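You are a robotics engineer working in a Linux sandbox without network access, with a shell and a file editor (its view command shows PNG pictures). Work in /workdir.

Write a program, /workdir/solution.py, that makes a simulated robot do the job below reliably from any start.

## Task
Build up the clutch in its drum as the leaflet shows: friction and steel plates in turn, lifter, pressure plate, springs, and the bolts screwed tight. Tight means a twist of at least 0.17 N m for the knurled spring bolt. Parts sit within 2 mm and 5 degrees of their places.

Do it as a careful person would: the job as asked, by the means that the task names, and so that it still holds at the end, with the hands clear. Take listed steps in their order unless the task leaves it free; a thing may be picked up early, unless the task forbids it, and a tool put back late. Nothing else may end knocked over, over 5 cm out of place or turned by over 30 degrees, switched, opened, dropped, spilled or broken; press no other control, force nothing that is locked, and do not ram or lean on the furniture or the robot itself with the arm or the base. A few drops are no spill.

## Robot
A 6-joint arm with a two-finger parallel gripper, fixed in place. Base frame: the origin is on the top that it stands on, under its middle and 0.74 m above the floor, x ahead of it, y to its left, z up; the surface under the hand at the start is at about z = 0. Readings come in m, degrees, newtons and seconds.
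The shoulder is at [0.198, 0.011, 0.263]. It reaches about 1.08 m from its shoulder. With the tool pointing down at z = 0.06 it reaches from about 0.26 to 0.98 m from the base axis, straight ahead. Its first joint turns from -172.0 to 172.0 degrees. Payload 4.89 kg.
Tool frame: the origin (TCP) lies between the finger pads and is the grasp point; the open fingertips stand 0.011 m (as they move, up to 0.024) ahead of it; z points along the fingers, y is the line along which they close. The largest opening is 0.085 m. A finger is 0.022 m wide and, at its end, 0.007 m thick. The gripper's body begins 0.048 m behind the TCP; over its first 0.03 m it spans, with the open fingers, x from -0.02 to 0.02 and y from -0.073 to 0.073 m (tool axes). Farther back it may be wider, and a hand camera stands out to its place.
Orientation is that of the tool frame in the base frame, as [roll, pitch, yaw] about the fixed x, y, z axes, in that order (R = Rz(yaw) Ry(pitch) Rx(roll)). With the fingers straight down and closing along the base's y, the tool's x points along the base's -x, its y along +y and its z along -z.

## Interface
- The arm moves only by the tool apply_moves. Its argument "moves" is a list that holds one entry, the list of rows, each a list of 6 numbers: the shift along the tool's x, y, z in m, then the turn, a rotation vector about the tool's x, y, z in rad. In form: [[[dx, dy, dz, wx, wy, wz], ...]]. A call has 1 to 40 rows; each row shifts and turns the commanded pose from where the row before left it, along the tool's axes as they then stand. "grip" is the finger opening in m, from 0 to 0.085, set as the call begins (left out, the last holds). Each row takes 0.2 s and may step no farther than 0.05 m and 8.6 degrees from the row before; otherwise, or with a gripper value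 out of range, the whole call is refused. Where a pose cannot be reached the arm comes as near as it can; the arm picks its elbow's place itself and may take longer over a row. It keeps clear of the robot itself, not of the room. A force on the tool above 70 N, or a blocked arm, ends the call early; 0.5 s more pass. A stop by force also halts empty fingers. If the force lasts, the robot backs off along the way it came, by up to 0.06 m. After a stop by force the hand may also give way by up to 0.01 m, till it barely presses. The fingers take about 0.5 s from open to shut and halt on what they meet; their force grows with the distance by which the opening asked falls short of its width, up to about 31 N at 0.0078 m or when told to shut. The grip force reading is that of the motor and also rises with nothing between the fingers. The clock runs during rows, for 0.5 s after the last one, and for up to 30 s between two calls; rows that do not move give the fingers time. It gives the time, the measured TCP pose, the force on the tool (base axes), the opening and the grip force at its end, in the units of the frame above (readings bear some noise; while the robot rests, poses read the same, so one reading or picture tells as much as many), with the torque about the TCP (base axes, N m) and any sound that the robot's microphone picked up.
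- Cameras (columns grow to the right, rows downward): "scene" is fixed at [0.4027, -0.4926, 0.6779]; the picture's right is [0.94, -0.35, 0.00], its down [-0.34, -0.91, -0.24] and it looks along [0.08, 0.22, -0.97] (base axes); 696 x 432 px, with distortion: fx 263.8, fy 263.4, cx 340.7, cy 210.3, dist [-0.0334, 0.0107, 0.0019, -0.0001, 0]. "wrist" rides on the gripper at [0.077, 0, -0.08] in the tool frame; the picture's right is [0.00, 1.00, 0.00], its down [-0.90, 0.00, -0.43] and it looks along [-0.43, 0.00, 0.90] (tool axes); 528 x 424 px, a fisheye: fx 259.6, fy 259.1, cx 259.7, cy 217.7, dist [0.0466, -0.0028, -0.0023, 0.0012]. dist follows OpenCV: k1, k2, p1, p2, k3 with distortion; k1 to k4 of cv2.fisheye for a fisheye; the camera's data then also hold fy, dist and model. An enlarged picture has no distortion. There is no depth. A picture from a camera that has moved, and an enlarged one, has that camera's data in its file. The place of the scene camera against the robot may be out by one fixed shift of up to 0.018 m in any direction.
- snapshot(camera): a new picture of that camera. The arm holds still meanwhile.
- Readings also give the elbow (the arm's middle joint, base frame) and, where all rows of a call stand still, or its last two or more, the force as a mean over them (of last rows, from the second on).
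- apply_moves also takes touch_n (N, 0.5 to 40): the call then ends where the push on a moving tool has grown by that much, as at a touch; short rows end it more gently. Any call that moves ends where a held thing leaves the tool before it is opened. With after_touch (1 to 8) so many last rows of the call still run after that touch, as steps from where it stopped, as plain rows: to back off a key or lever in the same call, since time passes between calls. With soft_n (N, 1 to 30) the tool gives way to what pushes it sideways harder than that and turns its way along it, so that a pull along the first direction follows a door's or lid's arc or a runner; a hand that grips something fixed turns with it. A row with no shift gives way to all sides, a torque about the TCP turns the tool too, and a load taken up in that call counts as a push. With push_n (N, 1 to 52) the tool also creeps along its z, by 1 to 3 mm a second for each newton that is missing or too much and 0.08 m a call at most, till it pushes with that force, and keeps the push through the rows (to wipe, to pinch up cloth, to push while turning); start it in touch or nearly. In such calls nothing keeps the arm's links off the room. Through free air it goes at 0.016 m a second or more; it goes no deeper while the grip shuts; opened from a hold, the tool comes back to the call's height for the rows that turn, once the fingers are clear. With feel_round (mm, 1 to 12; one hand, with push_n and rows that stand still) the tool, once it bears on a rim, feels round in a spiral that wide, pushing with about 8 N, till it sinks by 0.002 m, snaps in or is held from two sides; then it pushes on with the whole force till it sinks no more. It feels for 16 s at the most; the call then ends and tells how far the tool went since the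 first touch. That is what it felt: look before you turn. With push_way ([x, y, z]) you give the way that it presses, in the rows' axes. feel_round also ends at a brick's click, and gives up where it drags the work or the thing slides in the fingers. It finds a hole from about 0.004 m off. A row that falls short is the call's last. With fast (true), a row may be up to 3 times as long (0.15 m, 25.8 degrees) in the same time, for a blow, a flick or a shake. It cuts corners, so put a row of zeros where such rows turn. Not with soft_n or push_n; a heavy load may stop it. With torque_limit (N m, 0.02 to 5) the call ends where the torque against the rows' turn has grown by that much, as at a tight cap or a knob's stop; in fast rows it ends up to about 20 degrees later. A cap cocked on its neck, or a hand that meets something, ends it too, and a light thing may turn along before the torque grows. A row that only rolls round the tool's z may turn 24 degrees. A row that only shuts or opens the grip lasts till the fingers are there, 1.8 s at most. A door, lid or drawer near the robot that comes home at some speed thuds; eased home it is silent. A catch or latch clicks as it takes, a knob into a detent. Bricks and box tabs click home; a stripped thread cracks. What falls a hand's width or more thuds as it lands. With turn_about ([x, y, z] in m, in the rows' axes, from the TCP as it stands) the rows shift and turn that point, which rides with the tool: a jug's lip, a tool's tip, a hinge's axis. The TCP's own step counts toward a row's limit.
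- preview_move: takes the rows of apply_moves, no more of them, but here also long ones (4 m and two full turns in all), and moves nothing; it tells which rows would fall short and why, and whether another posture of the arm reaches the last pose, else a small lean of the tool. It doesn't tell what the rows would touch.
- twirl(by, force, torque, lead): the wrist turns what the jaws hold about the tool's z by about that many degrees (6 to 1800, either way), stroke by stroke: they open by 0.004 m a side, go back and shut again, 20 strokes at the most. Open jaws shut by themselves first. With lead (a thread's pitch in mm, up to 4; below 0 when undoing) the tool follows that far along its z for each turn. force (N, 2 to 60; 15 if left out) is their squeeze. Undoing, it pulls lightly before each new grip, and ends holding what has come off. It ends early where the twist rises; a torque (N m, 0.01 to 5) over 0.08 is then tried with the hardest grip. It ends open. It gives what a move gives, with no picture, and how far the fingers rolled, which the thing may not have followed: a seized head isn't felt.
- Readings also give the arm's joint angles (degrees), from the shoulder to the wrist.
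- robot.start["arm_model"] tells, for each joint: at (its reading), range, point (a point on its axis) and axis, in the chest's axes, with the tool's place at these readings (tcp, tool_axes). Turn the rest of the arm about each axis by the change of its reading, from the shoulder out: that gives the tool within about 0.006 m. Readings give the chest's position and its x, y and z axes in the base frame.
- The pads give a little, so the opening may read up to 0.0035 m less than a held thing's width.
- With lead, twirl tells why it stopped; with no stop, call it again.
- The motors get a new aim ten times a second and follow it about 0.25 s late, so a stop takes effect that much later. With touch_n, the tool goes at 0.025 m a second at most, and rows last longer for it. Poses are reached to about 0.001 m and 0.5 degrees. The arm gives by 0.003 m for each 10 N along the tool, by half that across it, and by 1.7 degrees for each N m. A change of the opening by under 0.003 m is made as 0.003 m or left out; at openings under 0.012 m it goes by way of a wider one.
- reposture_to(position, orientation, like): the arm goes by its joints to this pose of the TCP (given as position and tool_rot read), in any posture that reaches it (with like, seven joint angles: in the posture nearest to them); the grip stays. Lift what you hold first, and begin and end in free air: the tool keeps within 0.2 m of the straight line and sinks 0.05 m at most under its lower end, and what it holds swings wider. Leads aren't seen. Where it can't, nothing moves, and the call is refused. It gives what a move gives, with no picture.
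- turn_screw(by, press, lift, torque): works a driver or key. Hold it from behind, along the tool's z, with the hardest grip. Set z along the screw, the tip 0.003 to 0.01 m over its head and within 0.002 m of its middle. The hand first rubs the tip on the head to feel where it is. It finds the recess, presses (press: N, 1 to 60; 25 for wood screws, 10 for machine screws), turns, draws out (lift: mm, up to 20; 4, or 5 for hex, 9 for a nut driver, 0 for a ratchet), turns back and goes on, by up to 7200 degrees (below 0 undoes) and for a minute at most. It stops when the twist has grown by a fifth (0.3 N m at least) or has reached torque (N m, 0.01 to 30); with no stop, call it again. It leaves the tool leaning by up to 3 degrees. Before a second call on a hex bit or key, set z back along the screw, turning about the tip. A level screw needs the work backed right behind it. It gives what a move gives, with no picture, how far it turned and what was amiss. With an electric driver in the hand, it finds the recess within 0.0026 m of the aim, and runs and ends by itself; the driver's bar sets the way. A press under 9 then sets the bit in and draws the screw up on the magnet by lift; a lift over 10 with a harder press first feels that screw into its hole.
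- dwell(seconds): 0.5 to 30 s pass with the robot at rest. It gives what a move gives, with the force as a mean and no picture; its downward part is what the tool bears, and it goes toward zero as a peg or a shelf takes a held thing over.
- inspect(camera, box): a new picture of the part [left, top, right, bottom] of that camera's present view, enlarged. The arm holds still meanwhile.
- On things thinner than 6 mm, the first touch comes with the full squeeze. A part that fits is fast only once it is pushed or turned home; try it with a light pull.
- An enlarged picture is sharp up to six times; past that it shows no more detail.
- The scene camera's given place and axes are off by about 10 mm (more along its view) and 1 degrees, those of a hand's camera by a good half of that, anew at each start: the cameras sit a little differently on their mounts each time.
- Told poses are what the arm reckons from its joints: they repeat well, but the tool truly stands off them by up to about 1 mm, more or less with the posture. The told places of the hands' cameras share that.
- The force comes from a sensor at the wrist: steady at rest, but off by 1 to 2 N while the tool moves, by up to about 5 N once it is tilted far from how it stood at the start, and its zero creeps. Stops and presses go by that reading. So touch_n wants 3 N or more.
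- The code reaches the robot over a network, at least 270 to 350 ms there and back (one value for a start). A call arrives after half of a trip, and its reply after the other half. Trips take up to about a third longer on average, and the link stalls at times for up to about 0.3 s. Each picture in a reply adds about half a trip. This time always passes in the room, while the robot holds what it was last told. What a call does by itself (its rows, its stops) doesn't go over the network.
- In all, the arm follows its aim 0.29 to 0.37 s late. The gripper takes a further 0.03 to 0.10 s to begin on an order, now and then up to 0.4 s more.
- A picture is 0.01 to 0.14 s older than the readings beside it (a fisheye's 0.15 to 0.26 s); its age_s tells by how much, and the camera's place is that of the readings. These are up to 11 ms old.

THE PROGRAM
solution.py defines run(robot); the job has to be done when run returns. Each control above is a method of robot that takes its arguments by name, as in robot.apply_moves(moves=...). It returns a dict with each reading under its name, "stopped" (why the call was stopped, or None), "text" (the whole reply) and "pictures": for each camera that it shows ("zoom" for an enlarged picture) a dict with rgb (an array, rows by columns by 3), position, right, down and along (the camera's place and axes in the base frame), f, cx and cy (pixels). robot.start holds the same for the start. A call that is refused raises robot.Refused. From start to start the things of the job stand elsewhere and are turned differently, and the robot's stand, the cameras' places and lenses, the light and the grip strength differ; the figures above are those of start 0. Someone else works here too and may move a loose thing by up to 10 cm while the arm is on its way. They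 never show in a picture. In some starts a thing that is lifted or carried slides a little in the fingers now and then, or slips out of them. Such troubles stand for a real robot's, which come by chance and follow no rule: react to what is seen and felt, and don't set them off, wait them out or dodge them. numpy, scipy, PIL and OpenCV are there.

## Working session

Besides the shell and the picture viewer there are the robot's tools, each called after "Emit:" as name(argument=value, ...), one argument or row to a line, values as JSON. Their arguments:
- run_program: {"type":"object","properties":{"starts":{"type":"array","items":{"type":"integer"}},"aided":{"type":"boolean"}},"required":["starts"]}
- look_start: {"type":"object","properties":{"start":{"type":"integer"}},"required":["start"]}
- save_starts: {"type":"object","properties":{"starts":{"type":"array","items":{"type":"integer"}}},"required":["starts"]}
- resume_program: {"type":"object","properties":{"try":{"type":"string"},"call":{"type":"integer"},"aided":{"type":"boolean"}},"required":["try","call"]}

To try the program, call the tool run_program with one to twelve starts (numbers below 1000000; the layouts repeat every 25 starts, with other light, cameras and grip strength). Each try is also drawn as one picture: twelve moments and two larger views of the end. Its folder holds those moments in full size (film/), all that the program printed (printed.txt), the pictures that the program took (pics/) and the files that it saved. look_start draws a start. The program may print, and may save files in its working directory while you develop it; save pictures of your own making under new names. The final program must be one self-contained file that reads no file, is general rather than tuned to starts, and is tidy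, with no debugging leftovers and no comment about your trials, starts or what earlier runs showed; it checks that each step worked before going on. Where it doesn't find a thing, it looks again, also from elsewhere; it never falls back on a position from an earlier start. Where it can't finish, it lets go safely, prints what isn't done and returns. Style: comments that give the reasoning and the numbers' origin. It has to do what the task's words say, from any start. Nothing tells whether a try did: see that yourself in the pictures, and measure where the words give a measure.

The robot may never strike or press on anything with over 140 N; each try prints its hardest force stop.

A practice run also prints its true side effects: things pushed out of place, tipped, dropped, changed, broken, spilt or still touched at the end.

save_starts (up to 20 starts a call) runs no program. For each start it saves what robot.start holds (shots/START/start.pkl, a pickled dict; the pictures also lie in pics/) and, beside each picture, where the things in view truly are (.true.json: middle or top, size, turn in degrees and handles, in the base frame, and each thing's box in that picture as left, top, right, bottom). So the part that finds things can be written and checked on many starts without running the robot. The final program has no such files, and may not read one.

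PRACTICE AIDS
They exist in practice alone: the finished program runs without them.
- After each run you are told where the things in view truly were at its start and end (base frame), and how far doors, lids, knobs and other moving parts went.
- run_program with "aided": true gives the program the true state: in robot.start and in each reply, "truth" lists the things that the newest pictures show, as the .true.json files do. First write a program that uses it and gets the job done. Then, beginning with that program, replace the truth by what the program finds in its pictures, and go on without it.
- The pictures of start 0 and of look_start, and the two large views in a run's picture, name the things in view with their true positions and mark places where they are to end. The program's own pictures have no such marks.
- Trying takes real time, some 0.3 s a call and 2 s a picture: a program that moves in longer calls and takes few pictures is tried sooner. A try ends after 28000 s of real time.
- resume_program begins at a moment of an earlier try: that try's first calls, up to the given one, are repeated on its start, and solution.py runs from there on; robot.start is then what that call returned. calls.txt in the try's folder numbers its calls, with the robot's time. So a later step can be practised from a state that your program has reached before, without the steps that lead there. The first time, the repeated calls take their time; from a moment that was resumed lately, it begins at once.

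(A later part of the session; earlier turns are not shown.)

```bash
cd /workdir && ls -la . src dev 2>/dev/null | head -100 && cat src/00_head.py src/10_body.py
```

```text
.:
total 80
drwxr-xr-x  8 agent agent  4096 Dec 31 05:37 .
drwxr-xr-x 22 root  root   4096 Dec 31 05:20 ..
drwxr-xr-x  2 agent agent  4096 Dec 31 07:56 dev
-rw-r--r--  1 agent agent   577 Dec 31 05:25 grid.py
-rw-r--r--  1 agent agent   413 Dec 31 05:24 mont.py
drwxr-xr-x  2 agent agent  4096 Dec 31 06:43 pics
drwxr-xr-x 37 agent agent  4096 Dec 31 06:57 runs
drwxr-xr-x 29 agent agent  4096 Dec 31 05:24 shots
-rw-r--r--  1 agent agent 33282 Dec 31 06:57 solution.py
drwxr-xr-x  2 agent agent  4096 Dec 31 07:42 src
drwxr-xr-x  3 agent agent  4096 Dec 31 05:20 start0
-rw-r--r--  1 agent agent   657 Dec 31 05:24 tab.py

dev:
total 1588
drwxr-xr-x 2 agent agent    4096 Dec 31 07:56 .
drwxr-xr-x 8 agent agent    4096 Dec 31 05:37 ..
-rw-r--r-- 1 agent agent    2642 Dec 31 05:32 base0.py
-rw-r--r-- 1 agent agent     184 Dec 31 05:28 c9.npy
-rw-r--r-- 1 agent agent    4334 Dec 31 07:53 cal.pkl
-rw-r--r-- 1 agent agent     961 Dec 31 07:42 calall.py
-rw-r--r-- 1 agent agent    2765 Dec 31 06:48 collect.py
-rw-r--r-- 1 agent agent    2459 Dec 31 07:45 data.py
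-rw-r--r-- 1 agent agent    2053 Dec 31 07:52 dims.py
-rw-r--r-- 1 agent agent    1115 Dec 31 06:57 e1.py
-rw-r--r-- 1 agent agent    4644 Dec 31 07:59 fx0.pkl
-rw-r--r-- 1 agent agent    3998 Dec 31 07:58 fx1.pkl
-rw-r--r-- 1 agent agent    1688 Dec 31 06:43 lay.py
-rw-r--r-- 1 agent agent     191 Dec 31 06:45 ld.py
-rw-r--r-- 1 agent agent   16618 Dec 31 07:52 loc_bol.pkl
-rw-r--r-- 1 agent agent   17455 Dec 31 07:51 loc_fri.pkl
-rw-r--r-- 1 agent agent    6136 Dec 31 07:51 loc_lif.pkl
-rw-r--r-- 1 agent agent    5691 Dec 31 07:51 loc_pre.pkl
-rw-r--r-- 1 agent agent   17416 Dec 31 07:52 loc_spr.pkl
-rw-r--r-- 1 agent agent   11706 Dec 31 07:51 loc_ste.pkl
-rw-r--r-- 1 agent agent    1959 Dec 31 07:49 locall.py
-rw-r--r-- 1 agent agent    1777 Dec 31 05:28 meas.py
-rw-r--r-- 1 agent agent    1791 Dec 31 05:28 meas2.py
-rw-r--r-- 1 agent agent    2192 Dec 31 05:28 meas3.py
-rw-r--r-- 1 agent agent    2854 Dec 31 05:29 meas4.py
-rw-r--r-- 1 agent agent    1381 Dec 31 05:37 meas5.py
-rw-r--r-- 1 agent agent     715 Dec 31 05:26 px.py
-rw-r--r-- 1 agent agent 1420689 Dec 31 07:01 self.pkl
-rw-r--r-- 1 agent agent     685 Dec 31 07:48 showloc.py
-rw-r--r-- 1 agent agent    1617 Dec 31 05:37 t1.py
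-rw-r--r-- 1 agent agent    1779 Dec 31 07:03 t2.py
-rw-r--r-- 1 agent agent     248 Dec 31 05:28 x9.npy
-rw-r--r-- 1 agent agent    3425 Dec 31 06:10 xh.py

src:
total 68
drwxr-xr-x 2 agent agent  4096 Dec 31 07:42 .
drwxr-xr-x 8 agent agent  4096 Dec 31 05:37 ..
-rw-r--r-- 1 agent agent  3120 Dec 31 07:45 00_head.py
-rw-r--r-- 1 agent agent 11534 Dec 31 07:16 10_body.py
-rw-r--r-- 1 agent agent  7501 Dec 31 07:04 20_arm.py
-rw-r--r-- 1 agent agent 11281 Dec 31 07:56 30_view.py
-rw-r--r-- 1 agent agent 11621 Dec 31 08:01 40_fit.py
-rw-r--r-- 1 agent agent 10883 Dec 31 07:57 50_things.py
"""Builds up the clutch in its drum.

Order (from the leaflet): friction, steel, friction, steel, friction plate, lifter, pressure
plate, three springs, three bolts.

Lengths are in metres and angles in radians unless a name or comment says otherwise. A pose is a
4 x 4 matrix in the base frame. Sizes of the parts and of the hand were measured in enlarged
pictures; where things stand is found anew from the cameras at every start.
"""
import itertools

import cv2
import numpy as np
from scipy import ndimage
from scipy.optimize import least_squares
from scipy.spatial.transform import Rotation

MM = 1e-3
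DEG = np.pi / 180
UP = np.array([0.0, 0.0, 1.0])


class Trouble(Exception):
    """A step did not work out; whoever catches it may look again and retry."""


# ------------------------------------------------------------------------------------ geometry

def unit(v):
    v = np.asarray(v, float)
    return v / np.maximum(np.linalg.norm(v, axis=-1, keepdims=True), 1e-12)


def wrap(angle, period=2 * np.pi):
    return (angle + period / 2) % period - period / 2


def shift(x=0.0, y=0.0, z=0.0):
    pose = np.eye(4)
    pose[:3, 3] = x, y, z
    return pose


def turn(x=0.0, y=0.0, z=0.0):
    """The pose that turns by this rotation vector."""
    pose = np.eye(4)
    pose[:3, :3] = cv2.Rodrigues(np.array([x, y, z], float))[0]
    return pose


def inverse(pose):
    back = np.eye(4)
    back[:3, :3] = pose[:3, :3].T
    back[:3, 3] = -pose[:3, :3].T @ pose[:3, 3]
    return back


def carry(pose, points):
    """Points given in a pose's frame, in the frame that the pose is given in."""
    return np.asarray(points, float) @ pose[:3, :3].T + pose[:3, 3]


def rotvec(pose):
    return Rotation.from_matrix(pose[:3, :3]).as_rotvec()


def blend(a, b, share):
    """The pose that share of the straight way from a to b."""
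    pose = a @ turn(*share * rotvec(inverse(a) @ b))
    pose[:3, 3] = a[:3, 3] + share * (b[:3, 3] - a[:3, 3])
    return pose


def apart(a, b):
    """Distance and angle between two poses."""
    return np.linalg.norm(a[:3, 3] - b[:3, 3]), np.linalg.norm(rotvec(inverse(a) @ b))


def beside(a, b):
    """Level distance between two poses."""
    return np.linalg.norm(a[:2, 3] - b[:2, 3])


def yaw_of(pose):
    return np.arctan2(pose[1, 0] - pose[0, 1], pose[0, 0] + pose[1, 1])


def tilt_of(pose):
    return np.arccos(np.clip(pose[2, 2], -1, 1))


def level(pose):
    return shift(*pose[:3, 3]) @ turn(z=yaw_of(pose))


def along(point, axis):
    """A pose whose z is this axis and whose y is level."""
    heading = np.arctan2(axis[1], axis[0])
    return shift(*point) @ turn(z=heading) @ turn(y=np.arccos(np.clip(axis[2], -1, 1)))


def straight(a, b, step, angle=4 * DEG):
    """Poses on the straight way from a (left out) to b."""
    far, turned = apart(a, b)
    count = max(1, int(np.ceil(max(far / step, turned / angle))))
    return [blend(a, b, (i + 1) / count) for i in range(count)]


def compass(count):
    return np.arange(count) * 2 * np.pi / count


FINGERS_DOWN = turn(y=np.pi)
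CORNERS = np.array(list(itertools.product((-1.0, 1.0), repeat=3)))


# ---------------------------------------------------------------------------- the robot's body

OPEN = 85 * MM
PAD_HALF_WIDTH = 11 * MM


def fingertip(gap):
    """How far the fingertips stand ahead of the TCP. Each rides on a 57.5 mm link, which gives
    the stated 11 mm when open and 24 mm when nearly shut."""
    return np.sqrt((57.5 * MM) ** 2 - (gap / 2 - 5.5 * MM) ** 2) - 33 * MM


def beads(a, b, radius, count):
    """Spheres (x, y, z, radius) in a row from a to b."""
    return np.c_[np.linspace(a, b, count), np.full(count, radius)]


def hand_spheres(gap):
    """The hand as spheres in the tool frame. The pads are given by bare points on their outline,
    as they have to work close to things; the other radii hold 3 mm to spare, the camera's 8 mm,
    as its place on the mount varies."""
    tip, half = fingertip(gap) / MM, gap / 2 / MM
    rows = []
    for y, width, end in ((half, 11, tip), (half + 7, 11, tip), (half + 13, 7, tip - 5.5)):
        rows += [beads((x, y, end), (x, y, tip - 38), 0, 9) for x in (-width, width)]
        rows.append(beads((-width / 2, y, end), (width / 2, y, end), 0, 3))
    for x in (-7, 7):
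        rows.append(beads((x, half + 7.5, tip - 45), (1.7 * x, 13, -78), 11, 6))
        rows.append(beads((x, half + 26, tip - 51), (1.7 * x, 47 + 0.4 * half, -80), 11, 5))
    finger = np.vstack(rows)
    body = [beads((0, -22, -70), (0, 22, -70), 24, 3), beads((0, -18, -90), (0, 18, -90), 24, 3),
            beads((0, 0, -120), (0, 0, -270), 46, 7),
            beads((-41, -6, -94), (-41, -6, -112), 22, 2), beads((-41, 6, -94), (-41, 6, -112), 22, 2),
            beads((55, 0, -113), (55, 0, -113), 16, 1), beads((80, 0, -97), (80, 0, -97), 28, 1)]
    return np.vstack([finger, finger * [1, -1, 1, 1]] + body) * MM


# A rough hand (fingers, body, camera last), with the berth that the robot keeps from itself.
HAND_BULK = np.vstack([beads((0, -35, -10), (0, 35, -10), 36, 2), beads((0, -45, -60), (0, 45, -60), 42, 2),
                       beads((-8, 0, -100), (0, 0, -220), 58, 3), [80, 0, -97, 34]]) * MM


class Kinematics:
    """Closed-form kinematics of the arm (elbow up, wrist down), sized from robot.start."""

    def __init__(self, start):
        model = start["arm_model"]
        point = np.array(model["point"]) + [0, 0, start["chest position"][2]]
        across = np.array(model["axis"][1])

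        def in_plane(v):
            return np.linalg.norm(v - across * (v @ across))

        self.foot = point[0]
        self.upper = in_plane(point[3] - point[1])
        self.fore = in_plane(point[4] - point[3])
        self.offset = (point[5] - point[0]) @ across
        self.wrist = abs((point[6] - point[5]) @ model["axis"][5])
        self.tool = (np.array(model["tcp"]) - model["point"][5]) @ model["axis"][6]
        # The third listed joint is a dummy. The arm halts 5 degrees short of the stated ranges.
        # Elbow and wrist are also kept from stretching out and from folding onto the arm.
        self.limits = (np.delete(model["range"], 2, 0) + [8, -8]) * DEG
        self.limits[2] = 16 * DEG, 150 * DEG
        self.limits[4] = 18 * DEG, 140 * DEG

    def to_plane(self, q):
        """Joint angles with shoulder, elbow and first wrist joint replaced by the wrist's reach,
        height and pitch: straight lines in these terms make level, predictable paths."""
        c = np.array(q, float)
        bend = c[..., 1] + c[..., 2]
        reach = self.upper * np.sin(c[..., 1]) + self.fore * np.sin(bend)
        height = self.upper * np.cos(c[..., 1]) + self.fore * np.cos(bend)
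        c[..., 1], c[..., 2], c[..., 3] = reach, height, bend - c[..., 3]
        return c

    def from_plane(self, c):
        """The reverse of to_plane; NaN where the wrist is out of reach."""
        q = np.array(c, float)
        cosine = ((q[..., 1] ** 2 + q[..., 2] ** 2 - self.upper ** 2 - self.fore ** 2)
                  / (2 * self.upper * self.fore))
        elbow = np.arccos(np.where(abs(cosine) <= 1, cosine, np.nan))
        shoulder = (np.arctan2(q[..., 1], q[..., 2])
                    - np.arctan2(self.fore * np.sin(elbow), self.upper + self.fore * np.cos(elbow)))
        q[..., 1], q[..., 2], q[..., 3] = shoulder, elbow, shoulder + elbow - q[..., 3]
        return q

    def longest_reach(self, height):
        stretch = self.limits[2, 0] + 0.1 * DEG
        span = self.upper ** 2 + self.fore ** 2 + 2 * self.upper * self.fore * np.cos(stretch)
        return np.sqrt(np.maximum(span - height ** 2, 0))

    @staticmethod
    def _axes(swing, pitch):
        out = np.stack([np.cos(swing), np.sin(swing), 0 * swing], -1)
        sin, cos = np.sin(pitch)[:, None], np.cos(pitch)[:, None]
        return out, np.cross(UP, out), cos * out - sin * UP, -cos * UP - sin * out

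    def joints(self, poses):
        """Joint angles for each pose; a row of NaN where it is out of reach."""
        poses = np.asarray(poses).reshape(-1, 4, 4)
        x, z = poses[:, :3, 0], poses[:, :3, 2]
        centre = poses[:, :3, 3] - self.tool * z - self.foot
        ratio = self.offset / np.maximum(np.hypot(centre[:, 0], centre[:, 1]), 1e-6)
        swing = np.arctan2(centre[:, 1], centre[:, 0]) - np.arcsin(np.where(ratio < 0.9, ratio, np.nan))
        out, across, _, _ = self._axes(swing, swing)
        pitch = np.arctan2(-(z * out).sum(1), -z[:, 2])
        ahead = self._axes(swing, pitch)[2]
        first = centre - self.wrist * ahead
        roll = np.arctan2((np.cross(-ahead, x) * z).sum(1), -(ahead * x).sum(1))
        lean = np.arccos(np.clip((z * across).sum(1), -1, 1))
        q = self.from_plane(np.c_[swing, (first * out).sum(1), first[:, 2], pitch, lean, roll])
        q[~self.allowed(q)] = np.nan
        return q

    def allowed(self, q, slack=0.0):
        return ((q >= self.limits[:, 0] - slack) & (q <= self.limits[:, 1] + slack)).all(-1)

    def poses(self, q):
        c = self.to_plane(np.atleast_2d(q))
        out, across, ahead, under = self._axes(c[:, 0], c[:, 3])
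        z = np.sin(c[:, 4:5]) * under + np.cos(c[:, 4:5]) * across
        x = -np.cos(c[:, 5:]) * ahead - np.sin(c[:, 5:]) * np.cross(z, ahead)
        at = (self.foot + c[:, 1:2] * out + c[:, 2:3] * UP + self.offset * across
              + self.wrist * ahead + self.tool * z)
        poses = np.tile(np.eye(4), (len(c), 1, 1))
        poses[:, :3] = np.stack([x, np.cross(z, x), z, at], -1)
        return poses

    def link_spheres(self, q):
        """Spheres round the wrist with half the forearm, round the elbow with the upper arm, and
        round the base and shoulder. The wrist housings are 40 mm in radius and the big joints
        60 mm; the rest is spare."""
        c = self.to_plane(q)
        out, across, ahead, _ = self._axes(c[:, 0], c[:, 3])
        foot = np.tile(self.foot, (len(q), 1))
        elbow = foot + self.upper * (np.sin(q[:, 1:2]) * out + np.cos(q[:, 1:2]) * UP)
        first = foot + c[:, 1:2] * out + c[:, 2:3] * UP
        second = first + self.offset * across

        def row(a, b, radius, count):
            centres = np.linspace(a, b, count, axis=1)
            return np.concatenate([centres, np.full((len(q), count, 1), radius)], -1)

        side = 0.138 * across
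        groups = ([row((elbow + first) / 2, first, 0.05, 5), row(first - 0.035 * across, second, 0.055, 5),
                   row(second - 0.03 * ahead, second + self.wrist * ahead, 0.055, 4)],
                  [row(foot + side, elbow + side, 0.06, 9), row(elbow, elbow + 1.15 * side, 0.07, 4)],
                  [row(foot - 0.14 * UP, foot + 0.02 * UP, 0.075, 4), row(foot, foot + 1.15 * side, 0.075, 4)])
        return [np.concatenate(group, 1) for group in groups]


class Solid:
    """An obstacle: a box (half sizes) or a tube (inner and outer radius, half height)."""

    def __init__(self, pose, size, is_tube):
        self.pose, self.size, self.is_tube = pose, np.array(size, float), is_tube
        self.bound = np.linalg.norm(self.size[1:] if is_tube else self.size)

    def distance(self, points):
        """Signed distance from the surface."""
        p = (points - self.pose[:3, 3]) @ self.pose[:3, :3]
        if self.is_tube:
            radius = np.hypot(p[..., 0], p[..., 1])
            over = np.stack([np.maximum(self.size[0] - radius, radius - self.size[1]),
                             abs(p[..., 2]) - self.size[2]], -1)
        else:
            over = abs(p) - self.size
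        return np.linalg.norm(np.maximum(over, 0), axis=-1) + np.minimum(over.max(-1), 0)

    def chord(self, points, eye):
        """How much of the line from each point to the eye runs inside."""
        start = (points - self.pose[:3, 3]) @ self.pose[:3, :3]
        way = (eye - points) @ self.pose[:3, :3] + 1e-12

        def slab(k):
            middle, half = -start[:, k] / way[:, k], self.size[k] / abs(way[:, k])
            return middle - half, middle + half

        def barrel(radius):
            speed = (way[:, :2] ** 2).sum(1)
            middle = -(start[:, :2] * way[:, :2]).sum(1) / speed
            half = np.sqrt(np.maximum(middle ** 2 + (radius ** 2 - (start[:, :2] ** 2).sum(1)) / speed, 0))
            return middle - half, middle + half

        def common(*spans):
            enter, leave = zip(*spans)
            return np.maximum(np.min(leave, 0).clip(0, 1) - np.max(enter, 0).clip(0, 1), 0)

        if not self.is_tube:
            share = common(slab(0), slab(1), slab(2))
        else:
            share = common(slab(2), barrel(self.size[1]))
            if self.size[0] > 0:
                share -= common(slab(2), barrel(self.size[0]))
        return share * np.linalg.norm(way, axis=1)

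    def moved(self, pose):
        return Solid(pose @ self.pose, self.size, self.is_tube)


def box(pose, x, y, z):
    """A box that spans these ranges (mm) in the pose's frame."""
    spans = np.array([x, y, z], float) * MM
    return Solid(pose @ shift(*spans.mean(1)), (spans[:, 1] - spans[:, 0]) / 2, False)


def tube(pose, radius, low, high, bore=None):
    """A cylinder or tube (mm) along the pose's z."""
    size = np.array([-radius if bore is None else bore, radius, (high - low) / 2]) * MM
    return Solid(pose @ shift(z=(low + high) / 2 * MM), size, True)


# The robot's own plate, the pedestal under it and the mast on it.
ROBOT_STAND = [box(np.eye(4), (-115, 160), (-225, 135), (76, 102)), tube(np.eye(4), 135, 0, 80),
               tube(shift(-0.07, -0.17), 35, 100, 1200)]
BENCH_TOP = box(np.eye(4), (-3000, 3000), (-3000, 3000), (-500, 0))


def room_round(spheres, solids, enough=0.03):
    """The least free distance of each set of spheres (sets x spheres x 4), capped at enough."""
    centres, radii = spheres[..., :3], spheres[..., 3]
    middle = centres.mean(1)
    extent = (np.linalg.norm(centres - middle[:, None], axis=-1) + radii).max(1)
    room = np.full(len(spheres), enough)
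    for solid in solids:
        near = np.flatnonzero((solid.distance(middle) - extent < room) & (room > -0.01))
        if len(near):
            room[near] = np.minimum(room[near], (solid.distance(centres[near]) - radii[near]).min(1))
    return room


def room_between(these, those):
    far = np.linalg.norm(these[:, :, None, :3] - those[:, None, :, :3], axis=-1)
    return (far - these[:, :, None, 3] - those[:, None, :, 3]).min((1, 2))


def place_spheres(poses, spheres):
    centres = spheres[:, :3] @ poses[:, :3, :3].transpose(0, 2, 1) + poses[:, None, :3, 3]
    return np.concatenate([centres, np.broadcast_to(spheres[:, 3:], centres.shape[:2] + (1,))], -1)
```

```bash
cd /workdir && cat src/20_arm.py src/30_view.py
```

```text
# -------------------------------------------------------------------------------------- motion

class Arm:
    """Moves the arm along checked paths and keeps track of its commanded pose."""

    def __init__(self, robot):
        self.robot = robot
        self.kin = Kinematics(robot.start)
        self.note(robot.start)
        self.aim = self.pose
        self.opening = min(self.gap, OPEN)

    def note(self, reply):
        self.reply = reply
        self.pose = shift(*reply["position"])
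        self.pose[:3, :3] = Rotation.from_euler("xyz", reply["tool_rot"], degrees=True).as_matrix()
        self.q = np.delete(reply["joint angles"], 2) * DEG
        self.gap = reply["finger_gap"]
        self.force = np.array(reply.get("mean force", reply["contact_force"]))

    def room(self, poses, gap, solids, load=None, q=None):
        """The free distance round arm, hand and load (spheres in the tool frame) at each pose;
        -1 where the pose is out of reach."""
        poses = np.asarray(poses).reshape(-1, 4, 4)
        q = self.kin.joints(poses) if q is None else q
        room = np.where(np.isfinite(q).all(1), 0.03, -1.0)
        hand = hand_spheres(gap)
        live = np.flatnonzero(room > 0)
        if len(live):
            outer, upper, base = self.kin.link_spheres(q[live])
            inner = np.concatenate([upper, base], 1)
            bulk = place_spheres(poses[live], HAND_BULK)
            room[live] = np.min([room_between(bulk, inner), room_between(outer[:, 4::2], inner) - 0.015,
                                 room_between(bulk[:, -1:], outer[:, :8]) + 0.012,
                                 room_round(np.concatenate([outer, upper], 1), solids)], 0)
        for group in [hand[hand[:, 3] > 0], hand[hand[:, 3] == 0]] + ([] if load is None else [load]):
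            live = np.flatnonzero(room > -0.01)
            if len(live):
                room[live] = np.minimum(room[live], room_round(place_spheres(poses[live], group), solids))
        return room

    def rows(self, poses):
        steps = [inverse(a) @ b for a, b in zip([self.aim] + list(poses), poses)]
        return [[*map(float, step[:3, 3]), *map(float, rotvec(step))] for step in steps]

    def follow(self, poses, grip=None, **options):
        """Runs through the poses, one row each. Returns why the arm stopped early, or None."""
        if grip is not None:
            self.opening = options["grip"] = float(np.clip(grip, 0, OPEN))
        for first in range(0, len(poses), 40):
            batch = poses[first:first + 40]
            self.note(self.robot.apply_moves(moves=[self.rows(batch)], **options))
            options.pop("grip", None)
            if any(key.startswith("out of reach") for key in self.reply):
                self.aim = self.pose
                raise Trouble("the arm fell short of a pose")
            if self.reply["stopped"]:
                self.aim = self.pose
                return self.reply["stopped"]
            self.aim = batch[-1]
        return None

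    def glide(self, poses, grip=None):
        """A move through free air. At its end the arm stands where it is commanded, give or take
        half a millimetre, so the reading is used to keep the reckoned command from drifting."""
        stopped = self.follow(list(poses) + [poses[-1]], grip)
        if stopped:
            raise Trouble(stopped)
        far, turned = apart(self.aim, self.pose)
        self.aim = blend(self.aim, self.pose, 1.0 if far > 3 * MM or turned > 1.5 * DEG else 0.3)

    def line(self, pose, step=0.015, grip=None):
        self.glide(straight(self.aim, pose, step), grip)

    def touch(self, pose, force=4.0, step=1.5 * MM):
        """Goes straight to the pose unless it meets something first; tells whether it did."""
        return bool(self.follow(straight(self.aim, pose, step), touch_n=force))

    def rest(self, rows=2, grip=None):
        return self.follow([self.aim] * rows, grip)

    def settle(self, pose, tolerance=0.3 * MM):
        """Nudges the tool sideways onto the pose: single moves end up to 1 mm off."""
        for _ in range(5):
            miss = pose[:2, 3] - self.pose[:2, 3]
            if np.linalg.norm(miss) < tolerance:
                break
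            self.follow([shift(*0.7 * miss) @ self.aim] * 2)

    def route(self, goal, gap, solids, load=None):
        """A free path to the goal: up, across and down again, no higher than need be, so that a
        load that slips has not far to fall. None if there is none."""
        kin = self.kin
        ends = np.array([self.q, kin.joints(goal)[0]])
        if not np.isfinite(ends).all():
            return None
        tcp = kin.poses(ends)[:, :3, 3]
        end_room = self.room(kin.poses(ends), gap, solids, load, ends)
        a, b = kin.to_plane(ends)
        share = np.linspace(0, 1, 41)[:, None]
        for height, bulge in itertools.product((0, 0.07, 0.1, 0.13, 0.17, 0.23, 0.3, 0.38),
                                               (0, 0.08, -0.08, 0.18, -0.2)):
            across = a + share * (b - a)
            want = np.maximum(tcp[0, 2] + share[:, 0] * (tcp[1, 2] - tcp[0, 2]), height)
            upright = across.copy()
            upright[:, 1:3] = 0.5, 0
            across[:, 2] = want - kin.poses(kin.from_plane(upright))[:, 2, 3]
            across[:, 1] += bulge * np.sin(np.pi * share[:, 0]) ** 0.5
            across[:, 1] = np.minimum(across[:, 1], kin.longest_reach(across[:, 2]))
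            way = np.vstack([np.linspace(a, across[0], 12), across, np.linspace(across[-1], b, 12)])
            q = self._even_steps(way)
            if q is None:
                continue
            poses = kin.poses(q)
            # 20 mm of room on the way; less only close to an end that has less itself.
            from_ends = np.linalg.norm(poses[:, None, :3, 3] - tcp, axis=-1)
            need = np.minimum((np.minimum(end_room, 0.012) - MM + 0.1 * from_ends).min(1), 0.02)
            if (self.room(poses, gap, solids, load, q) >= need).all():
                # The model is a little off the readings; fade that out so that both ends are exact.
                start, end = self.aim @ inverse(poses[0]), goal @ inverse(poses[-1])
                return [blend(start, end, i / (len(poses) - 1)) @ poses[i] for i in range(1, len(poses))]
        return None

    def _even_steps(self, way):
        """Joint angles along a way in rows of at most 35 mm and 7 degrees, eased in and out."""
        q = self.kin.from_plane(way)
        if not self.kin.allowed(q, 2.5 * DEG).all():
            return None
        poses = self.kin.poses(q)
        turns = Rotation.from_matrix(poses[:, :3, :3])
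        cost = np.max([np.linalg.norm(np.diff(poses[:, :3, 3], axis=0), axis=1) / 0.035,
                       (turns[:-1].inv() * turns[1:]).magnitude() / (7 * DEG),
                       abs(np.diff(q, axis=0)).max(1) / (9 * DEG)], 0)
        done = np.r_[0, np.cumsum(cost + 1e-9)]
        pace = np.r_[0.3, 0.65, np.ones(max(0, int(np.ceil(done[-1] - 1.9)))), 0.65, 0.3]
        marks = np.r_[0, np.cumsum(pace)] * done[-1] / pace.sum()
        return self.kin.from_plane(np.stack([np.interp(marks, done, column) for column in way.T], 1))

    def travel(self, goal, solids, grip=None, load=None):
        path = self.route(goal, max(self.gap, grip or 0), solids, load)
        if path is None:
            raise Trouble("no free way for the arm")
        self.glide(path, grip)
        if apart(self.pose, goal)[0] > 3 * MM:
            self.line(goal)



# ------------------------------------------------------------------------------------ pictures

def hand_blocks(tool, gap):
    """What the wrist camera sees of the hand: pad, back and linkage of each finger, and the body."""
    tip, half = fingertip(gap) / MM, gap / 2 / MM
    finger = [((-11.5, 11.5), (half, half + 8), (tip - 38, tip + 0.7)),
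              ((-8, 8), (half + 7, half + 14.5), (tip - 38, tip - 4)),
              ((-21, 21), (half, half + 22), (-60, tip - 34)),
              ((-12, 12), (half + 13, half + 38), (-60, tip - 40))]
    return ([box(tool @ turn(z=side), *spans) for side in compass(2) for spans in finger]
            + [box(tool, (-24, 24), (-60, 60), (-75, -44))])


class View:
    """An enlarged picture, which is a plain pinhole picture, with its camera's pose."""

    def __init__(self, picture, fix=np.eye(4), hand=(), target=(0, 0, 0)):
        self.rgb = np.asarray(picture["rgb"], np.float32)
        self.f, self.centre = picture["f"], np.array([picture["cx"], picture["cy"]])
        self.told = shift(*picture["position"])
        self.told[:3, :3] = Rotation.from_matrix(
            np.transpose([picture[axis] for axis in ("right", "down", "along")])).as_matrix()
        self.pose = self.told @ fix
        self.hand, self.target = list(hand), target
        self.layers = {}

    @property
    def eye(self):
        return self.pose[:3, 3]

    def project(self, points, pose=None):
        local = carry(inverse(self.pose if pose is None else pose), points)
        return self.f * local[..., :2] / np.maximum(local[..., 2:], MM) + self.centre

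    def rays(self, pixels):
        flat = (np.asarray(pixels, float) - self.centre) / self.f
        return unit(np.concatenate([flat, np.ones_like(flat[..., :1])], -1) @ self.pose[:3, :3].T)

    def hit(self, pixels, height):
        """Where the pixels' rays meet the level plane at that height."""
        rays = self.rays(pixels)
        return self.eye + rays * (height - self.eye[2]) / np.minimum(rays[..., 2:], -1e-3)

    def grain(self, point):
        """The size of a pixel at that point; no less than 0.2 mm, the width of a worn edge."""
        return max(carry(inverse(self.pose), point)[2] / self.f, 0.2 * MM)

    def frames(self, points):
        """Which points lie within the picture."""
        pixels = self.project(points)
        return ((pixels > 3) & (pixels < np.array(self.rgb.shape[1::-1]) - 4)).all(-1)

    def shows(self, points, solids=()):
        """Which points lie within the picture, and off the outlines of the hand and these solids."""
        clear = np.ones(self.rgb.shape[:2], np.uint8)
        for block in self.hand:
            corners = self.project(carry(block.pose, CORNERS * block.size))
            cv2.fillConvexPoly(clear, cv2.convexHull(corners.clip(-2e4, 2e4).astype(np.int32)), 0)
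        shown = sample(clear, self.project(points), cv2.INTER_NEAREST, cv2.BORDER_CONSTANT) > 0
        for solid in solids:
            shown[shown] = solid.chord(points[shown], self.eye) == 0
        return shown

    def read(self, layer, points):
        """What the picture made by layer(view) shows at these points."""
        if layer not in self.layers:
            self.layers[layer] = layer(self)
        return sample(self.layers[layer], self.project(points))


def sample(image, pixels, way=cv2.INTER_LINEAR, border=cv2.BORDER_REPLICATE):
    grid = np.asarray(pixels, np.float32).clip(-3e4, 3e4)
    if grid.size == 0:
        return np.zeros(grid.shape[:-1] + image.shape[2:], image.dtype)
    values = cv2.remap(image, grid.reshape(len(grid), -1, 2), None, way, borderMode=border)
    return values.reshape(grid.shape[:-1] + image.shape[2:])


def level_grid(centre, half, pitch):
    """A square of points on the level plane through the centre; rows run along y."""
    steps = np.arange(-round(half / pitch), round(half / pitch) + 1) * pitch
    x, y = np.meshgrid(steps, steps)
    return np.stack([x, y, 0 * x], -1) + centre


def ramp(value, low, high):
    return np.clip((value - low) / (high - low), 0, 1).astype(np.float32)


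# Colours are told by ratios, which hold in any brightness. Typical values (R, G, B): wood 165, 140,
# 100; the drum's base 35, 57, 95; the linings 170, 115, 85. A small offset calms the grain in the dark.

def channels(view, offset=6):
    return np.moveaxis(view.rgb + offset, -1, 0)


def blueness(view):
    red, green, blue = channels(view)
    return ramp(blue / red, 1.25, 1.6) * ramp(blue / green, 1.12, 1.3)


def woodness(view):
    red, green, blue = channels(view)
    return ramp(red / blue, 1.16, 1.28) * ramp(green / blue, 1.08, 1.16) * ramp(red / green, 1.7, 1.45)


def brownness(view):
    red, green, blue = channels(view)
    return ramp(red / blue, 1.14, 1.26) * ramp(red / green, 2.2, 1.8) * ramp(red * blue / green ** 2, 0.88, 0.96)


def redness(view):
    red, green, blue = channels(view)
    return ramp(red / np.maximum(green, blue), 1.7, 2.1)


def greyness(view):
    red, _, blue = channels(view)
    return ramp(red / blue, 1.35, 1.2) * ramp(blue / red, 1.6, 1.35)


def darkness(view):
    """Dark grey or black: the mats, the lifter and the stand's sockets."""
    brightness = view.rgb.mean(-1)
    return np.maximum(greyness(view) * ramp(brightness, 135, 100), ramp(brightness, 55, 35))


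def paleness(view):
    return greyness(view) * ramp(view.rgb.mean(-1), 80, 115)


def yellowness(view):
    """Springs and bolt heads, with the 3 mm gaps between a spring's coils closed."""
    red, green, blue = channels(view, 12)
    size = 2 * round(2 * MM / view.grain(view.target)) + 1
    return cv2.morphologyEx(ramp(np.minimum(red, green) / blue, 1.8, 2.6), cv2.MORPH_CLOSE,
                            cv2.getStructuringElement(cv2.MORPH_ELLIPSE, (size, size)))


def even_tone(view):
    """The square root makes an edge nearly as clear in shade as in full light."""
    return np.sqrt(view.rgb + 6) / 4.5


def brass_tone(view):
    """Paints a bolt's head flat, as its knurling would be taken for its outline."""
    head = yellowness(view)[..., None]
    return even_tone(view) * (1 - head) + head * np.float32([3, 2.6, 0.5])


def best_places(grid, postures, scores, spacing):
    """Yields (score, pose) over a grid of places, best first and at least spacing apart;
    scores(posture) rates every place for one posture."""
    best, which = np.zeros(grid.shape[:2]), np.zeros(grid.shape[:2], int)
    for index, posture in enumerate(postures):
        score = scores(posture)
        which[score > best] = index
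        best = np.maximum(best, score)
    while best.max() > 0:
        at = np.unravel_index(best.argmax(), best.shape)
        yield best[at], shift(*grid[at]) @ postures[which[at]]
        best[np.linalg.norm(grid - grid[at], axis=-1) < spacing] = 0


def stencil_places(grid, stencils, half, yaws):
    """Slides stencils over maps of the bench. stencils(x, y) gives, for offsets in mm, pairs of a
    region and the map of what should be seen in it; a place scores the product of their means."""
    offsets = level_grid(np.zeros(3), half, grid[0, 1, 0] - grid[0, 0, 0]) / MM

    def scores(posture):
        x, y, _ = np.moveaxis(carry(inverse(posture), offsets), -1, 0)
        return np.prod([cv2.filter2D(evidence, -1, region.astype(np.float32) / region.sum())
                        for region, evidence in stencils(x, y)], 0)

    return best_places(grid * [1, 1, 0], [turn(z=yaw) for yaw in yaws], scores, half)


def drum_guesses(view):
    """Likely places of the drum's blue base, 170 mm square, of which the gear leaves the corners."""
    grid = level_grid(10 * MM * UP, 1.0, 4 * MM)
    blue, wood = (view.read(colour, grid) * view.shows(grid) for colour in (blueness, woodness))
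    bench = ramp(cv2.blur(wood, (70, 70)), 0, 0.3)

    def stencils(x, y):
        square, radius = np.maximum(abs(x), abs(y)), np.hypot(x, y)
        return [((square < 83) & (radius > 78), blue), (radius < 65, (1 - blue) * (1 - wood)),
                ((square > 92) & (square < 115), (1 - blue) * bench)]

    return stencil_places(grid, stencils, 0.165, compass(48)[:12])


class Camera:
    """The wrist camera: where to hold it, and its pictures."""

    # The fingertips show 13 degrees below the picture's middle, so things are best seen above it.
    GAZE = turn(x=17 * DEG)

    def __init__(self, arm):
        self.arm = arm
        picture = arm.robot.start["pictures"]["wrist"]
        self.f, self.centre = picture["f"], np.array([picture["cx"], picture["cy"]])
        self.size = np.array(np.shape(picture["rgb"])[1::-1])
        self.told_mount = inverse(arm.pose) @ View(picture).told
        self.fix = np.eye(4)

    @property
    def mount(self):
        return self.told_mount @ self.fix

    def shoot(self, target, radius):
        """An enlarged picture of a ball round the target."""
        arm = self.arm
        local = carry(inverse(arm.pose @ self.mount), target)
        far = np.linalg.norm(local)
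        # In a fisheye the distance from the picture's middle goes with the angle.
        half = np.clip(1.05 * self.f * np.arcsin(min(radius / far, 1)), 40, 175)
        middle = self.centre + self.f * np.arccos(local[2] / far) * unit(local[:2])
        middle = np.clip(middle, half, self.size - 1 - half)
        reply = arm.robot.inspect(camera="wrist", box=[int(v) for v in (*middle - half, *middle + half)])
        return View(reply["pictures"]["zoom"], self.fix, hand_blocks(arm.pose, arm.gap), target)

    def go_see(self, target, distance, solids, wish=UP, unlike=()):
        """Brings the camera to where it has a free sight of the target: near the direction wished
        for, well off the directions in unlike, and with little travel."""
        arm = self.arm
        ways = np.array([UP] + [(turn(z=heading) @ turn(y=slope * DEG))[:3, 2]
                                for slope in (12, 24, 36, 48, 60) for heading in compass(12)])
        sight = target + ways[:, None] * np.linspace(0.03, distance, 25)[:, None]
        cost = np.arccos(np.clip(ways @ unit(wish), -1, 1))
        cost += 150 * (0.012 - room_round(np.pad(sight, ((0, 0), (0, 0), (0, 1))), solids, 0.012))
        for other in unlike:
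            cost += 4 * np.maximum(40 * DEG - np.arccos(np.clip(ways @ unit(other), -1, 1)), 0)
        back = turn(y=np.pi) @ inverse(self.mount @ self.GAZE)
        farther, rolls = (1, 1.3, 1.8), compass(12)
        ends = np.array([shift(z=distance * more) @ turn(z=roll) @ back for more in farther for roll in rolls])
        poses = (np.array([along(target, way) for way in ways])[:, None] @ ends).reshape(-1, 4, 4)
        cost = (cost[:, None] + 1.5 * np.repeat(farther, len(rolls))).ravel()
        cost += 0.12 * abs(arm.kin.joints(poses) - arm.q).sum(1) + 0.3 * np.arccos(-poses[:, 2, 2].clip(-1, 1))
        order = np.argsort(cost)[:np.isfinite(cost).sum()]
        for batch in np.array_split(order, len(order) // 60 + 1):
            free = batch[arm.room(poses[batch], arm.gap, solids) > 0.015]
            for pose in poses[free[:3]]:
                path = arm.route(pose, arm.gap, solids)
                if path is not None:
                    arm.glide(path + path[-1:])
                    return
        raise Trouble("the camera cannot be brought there")
```

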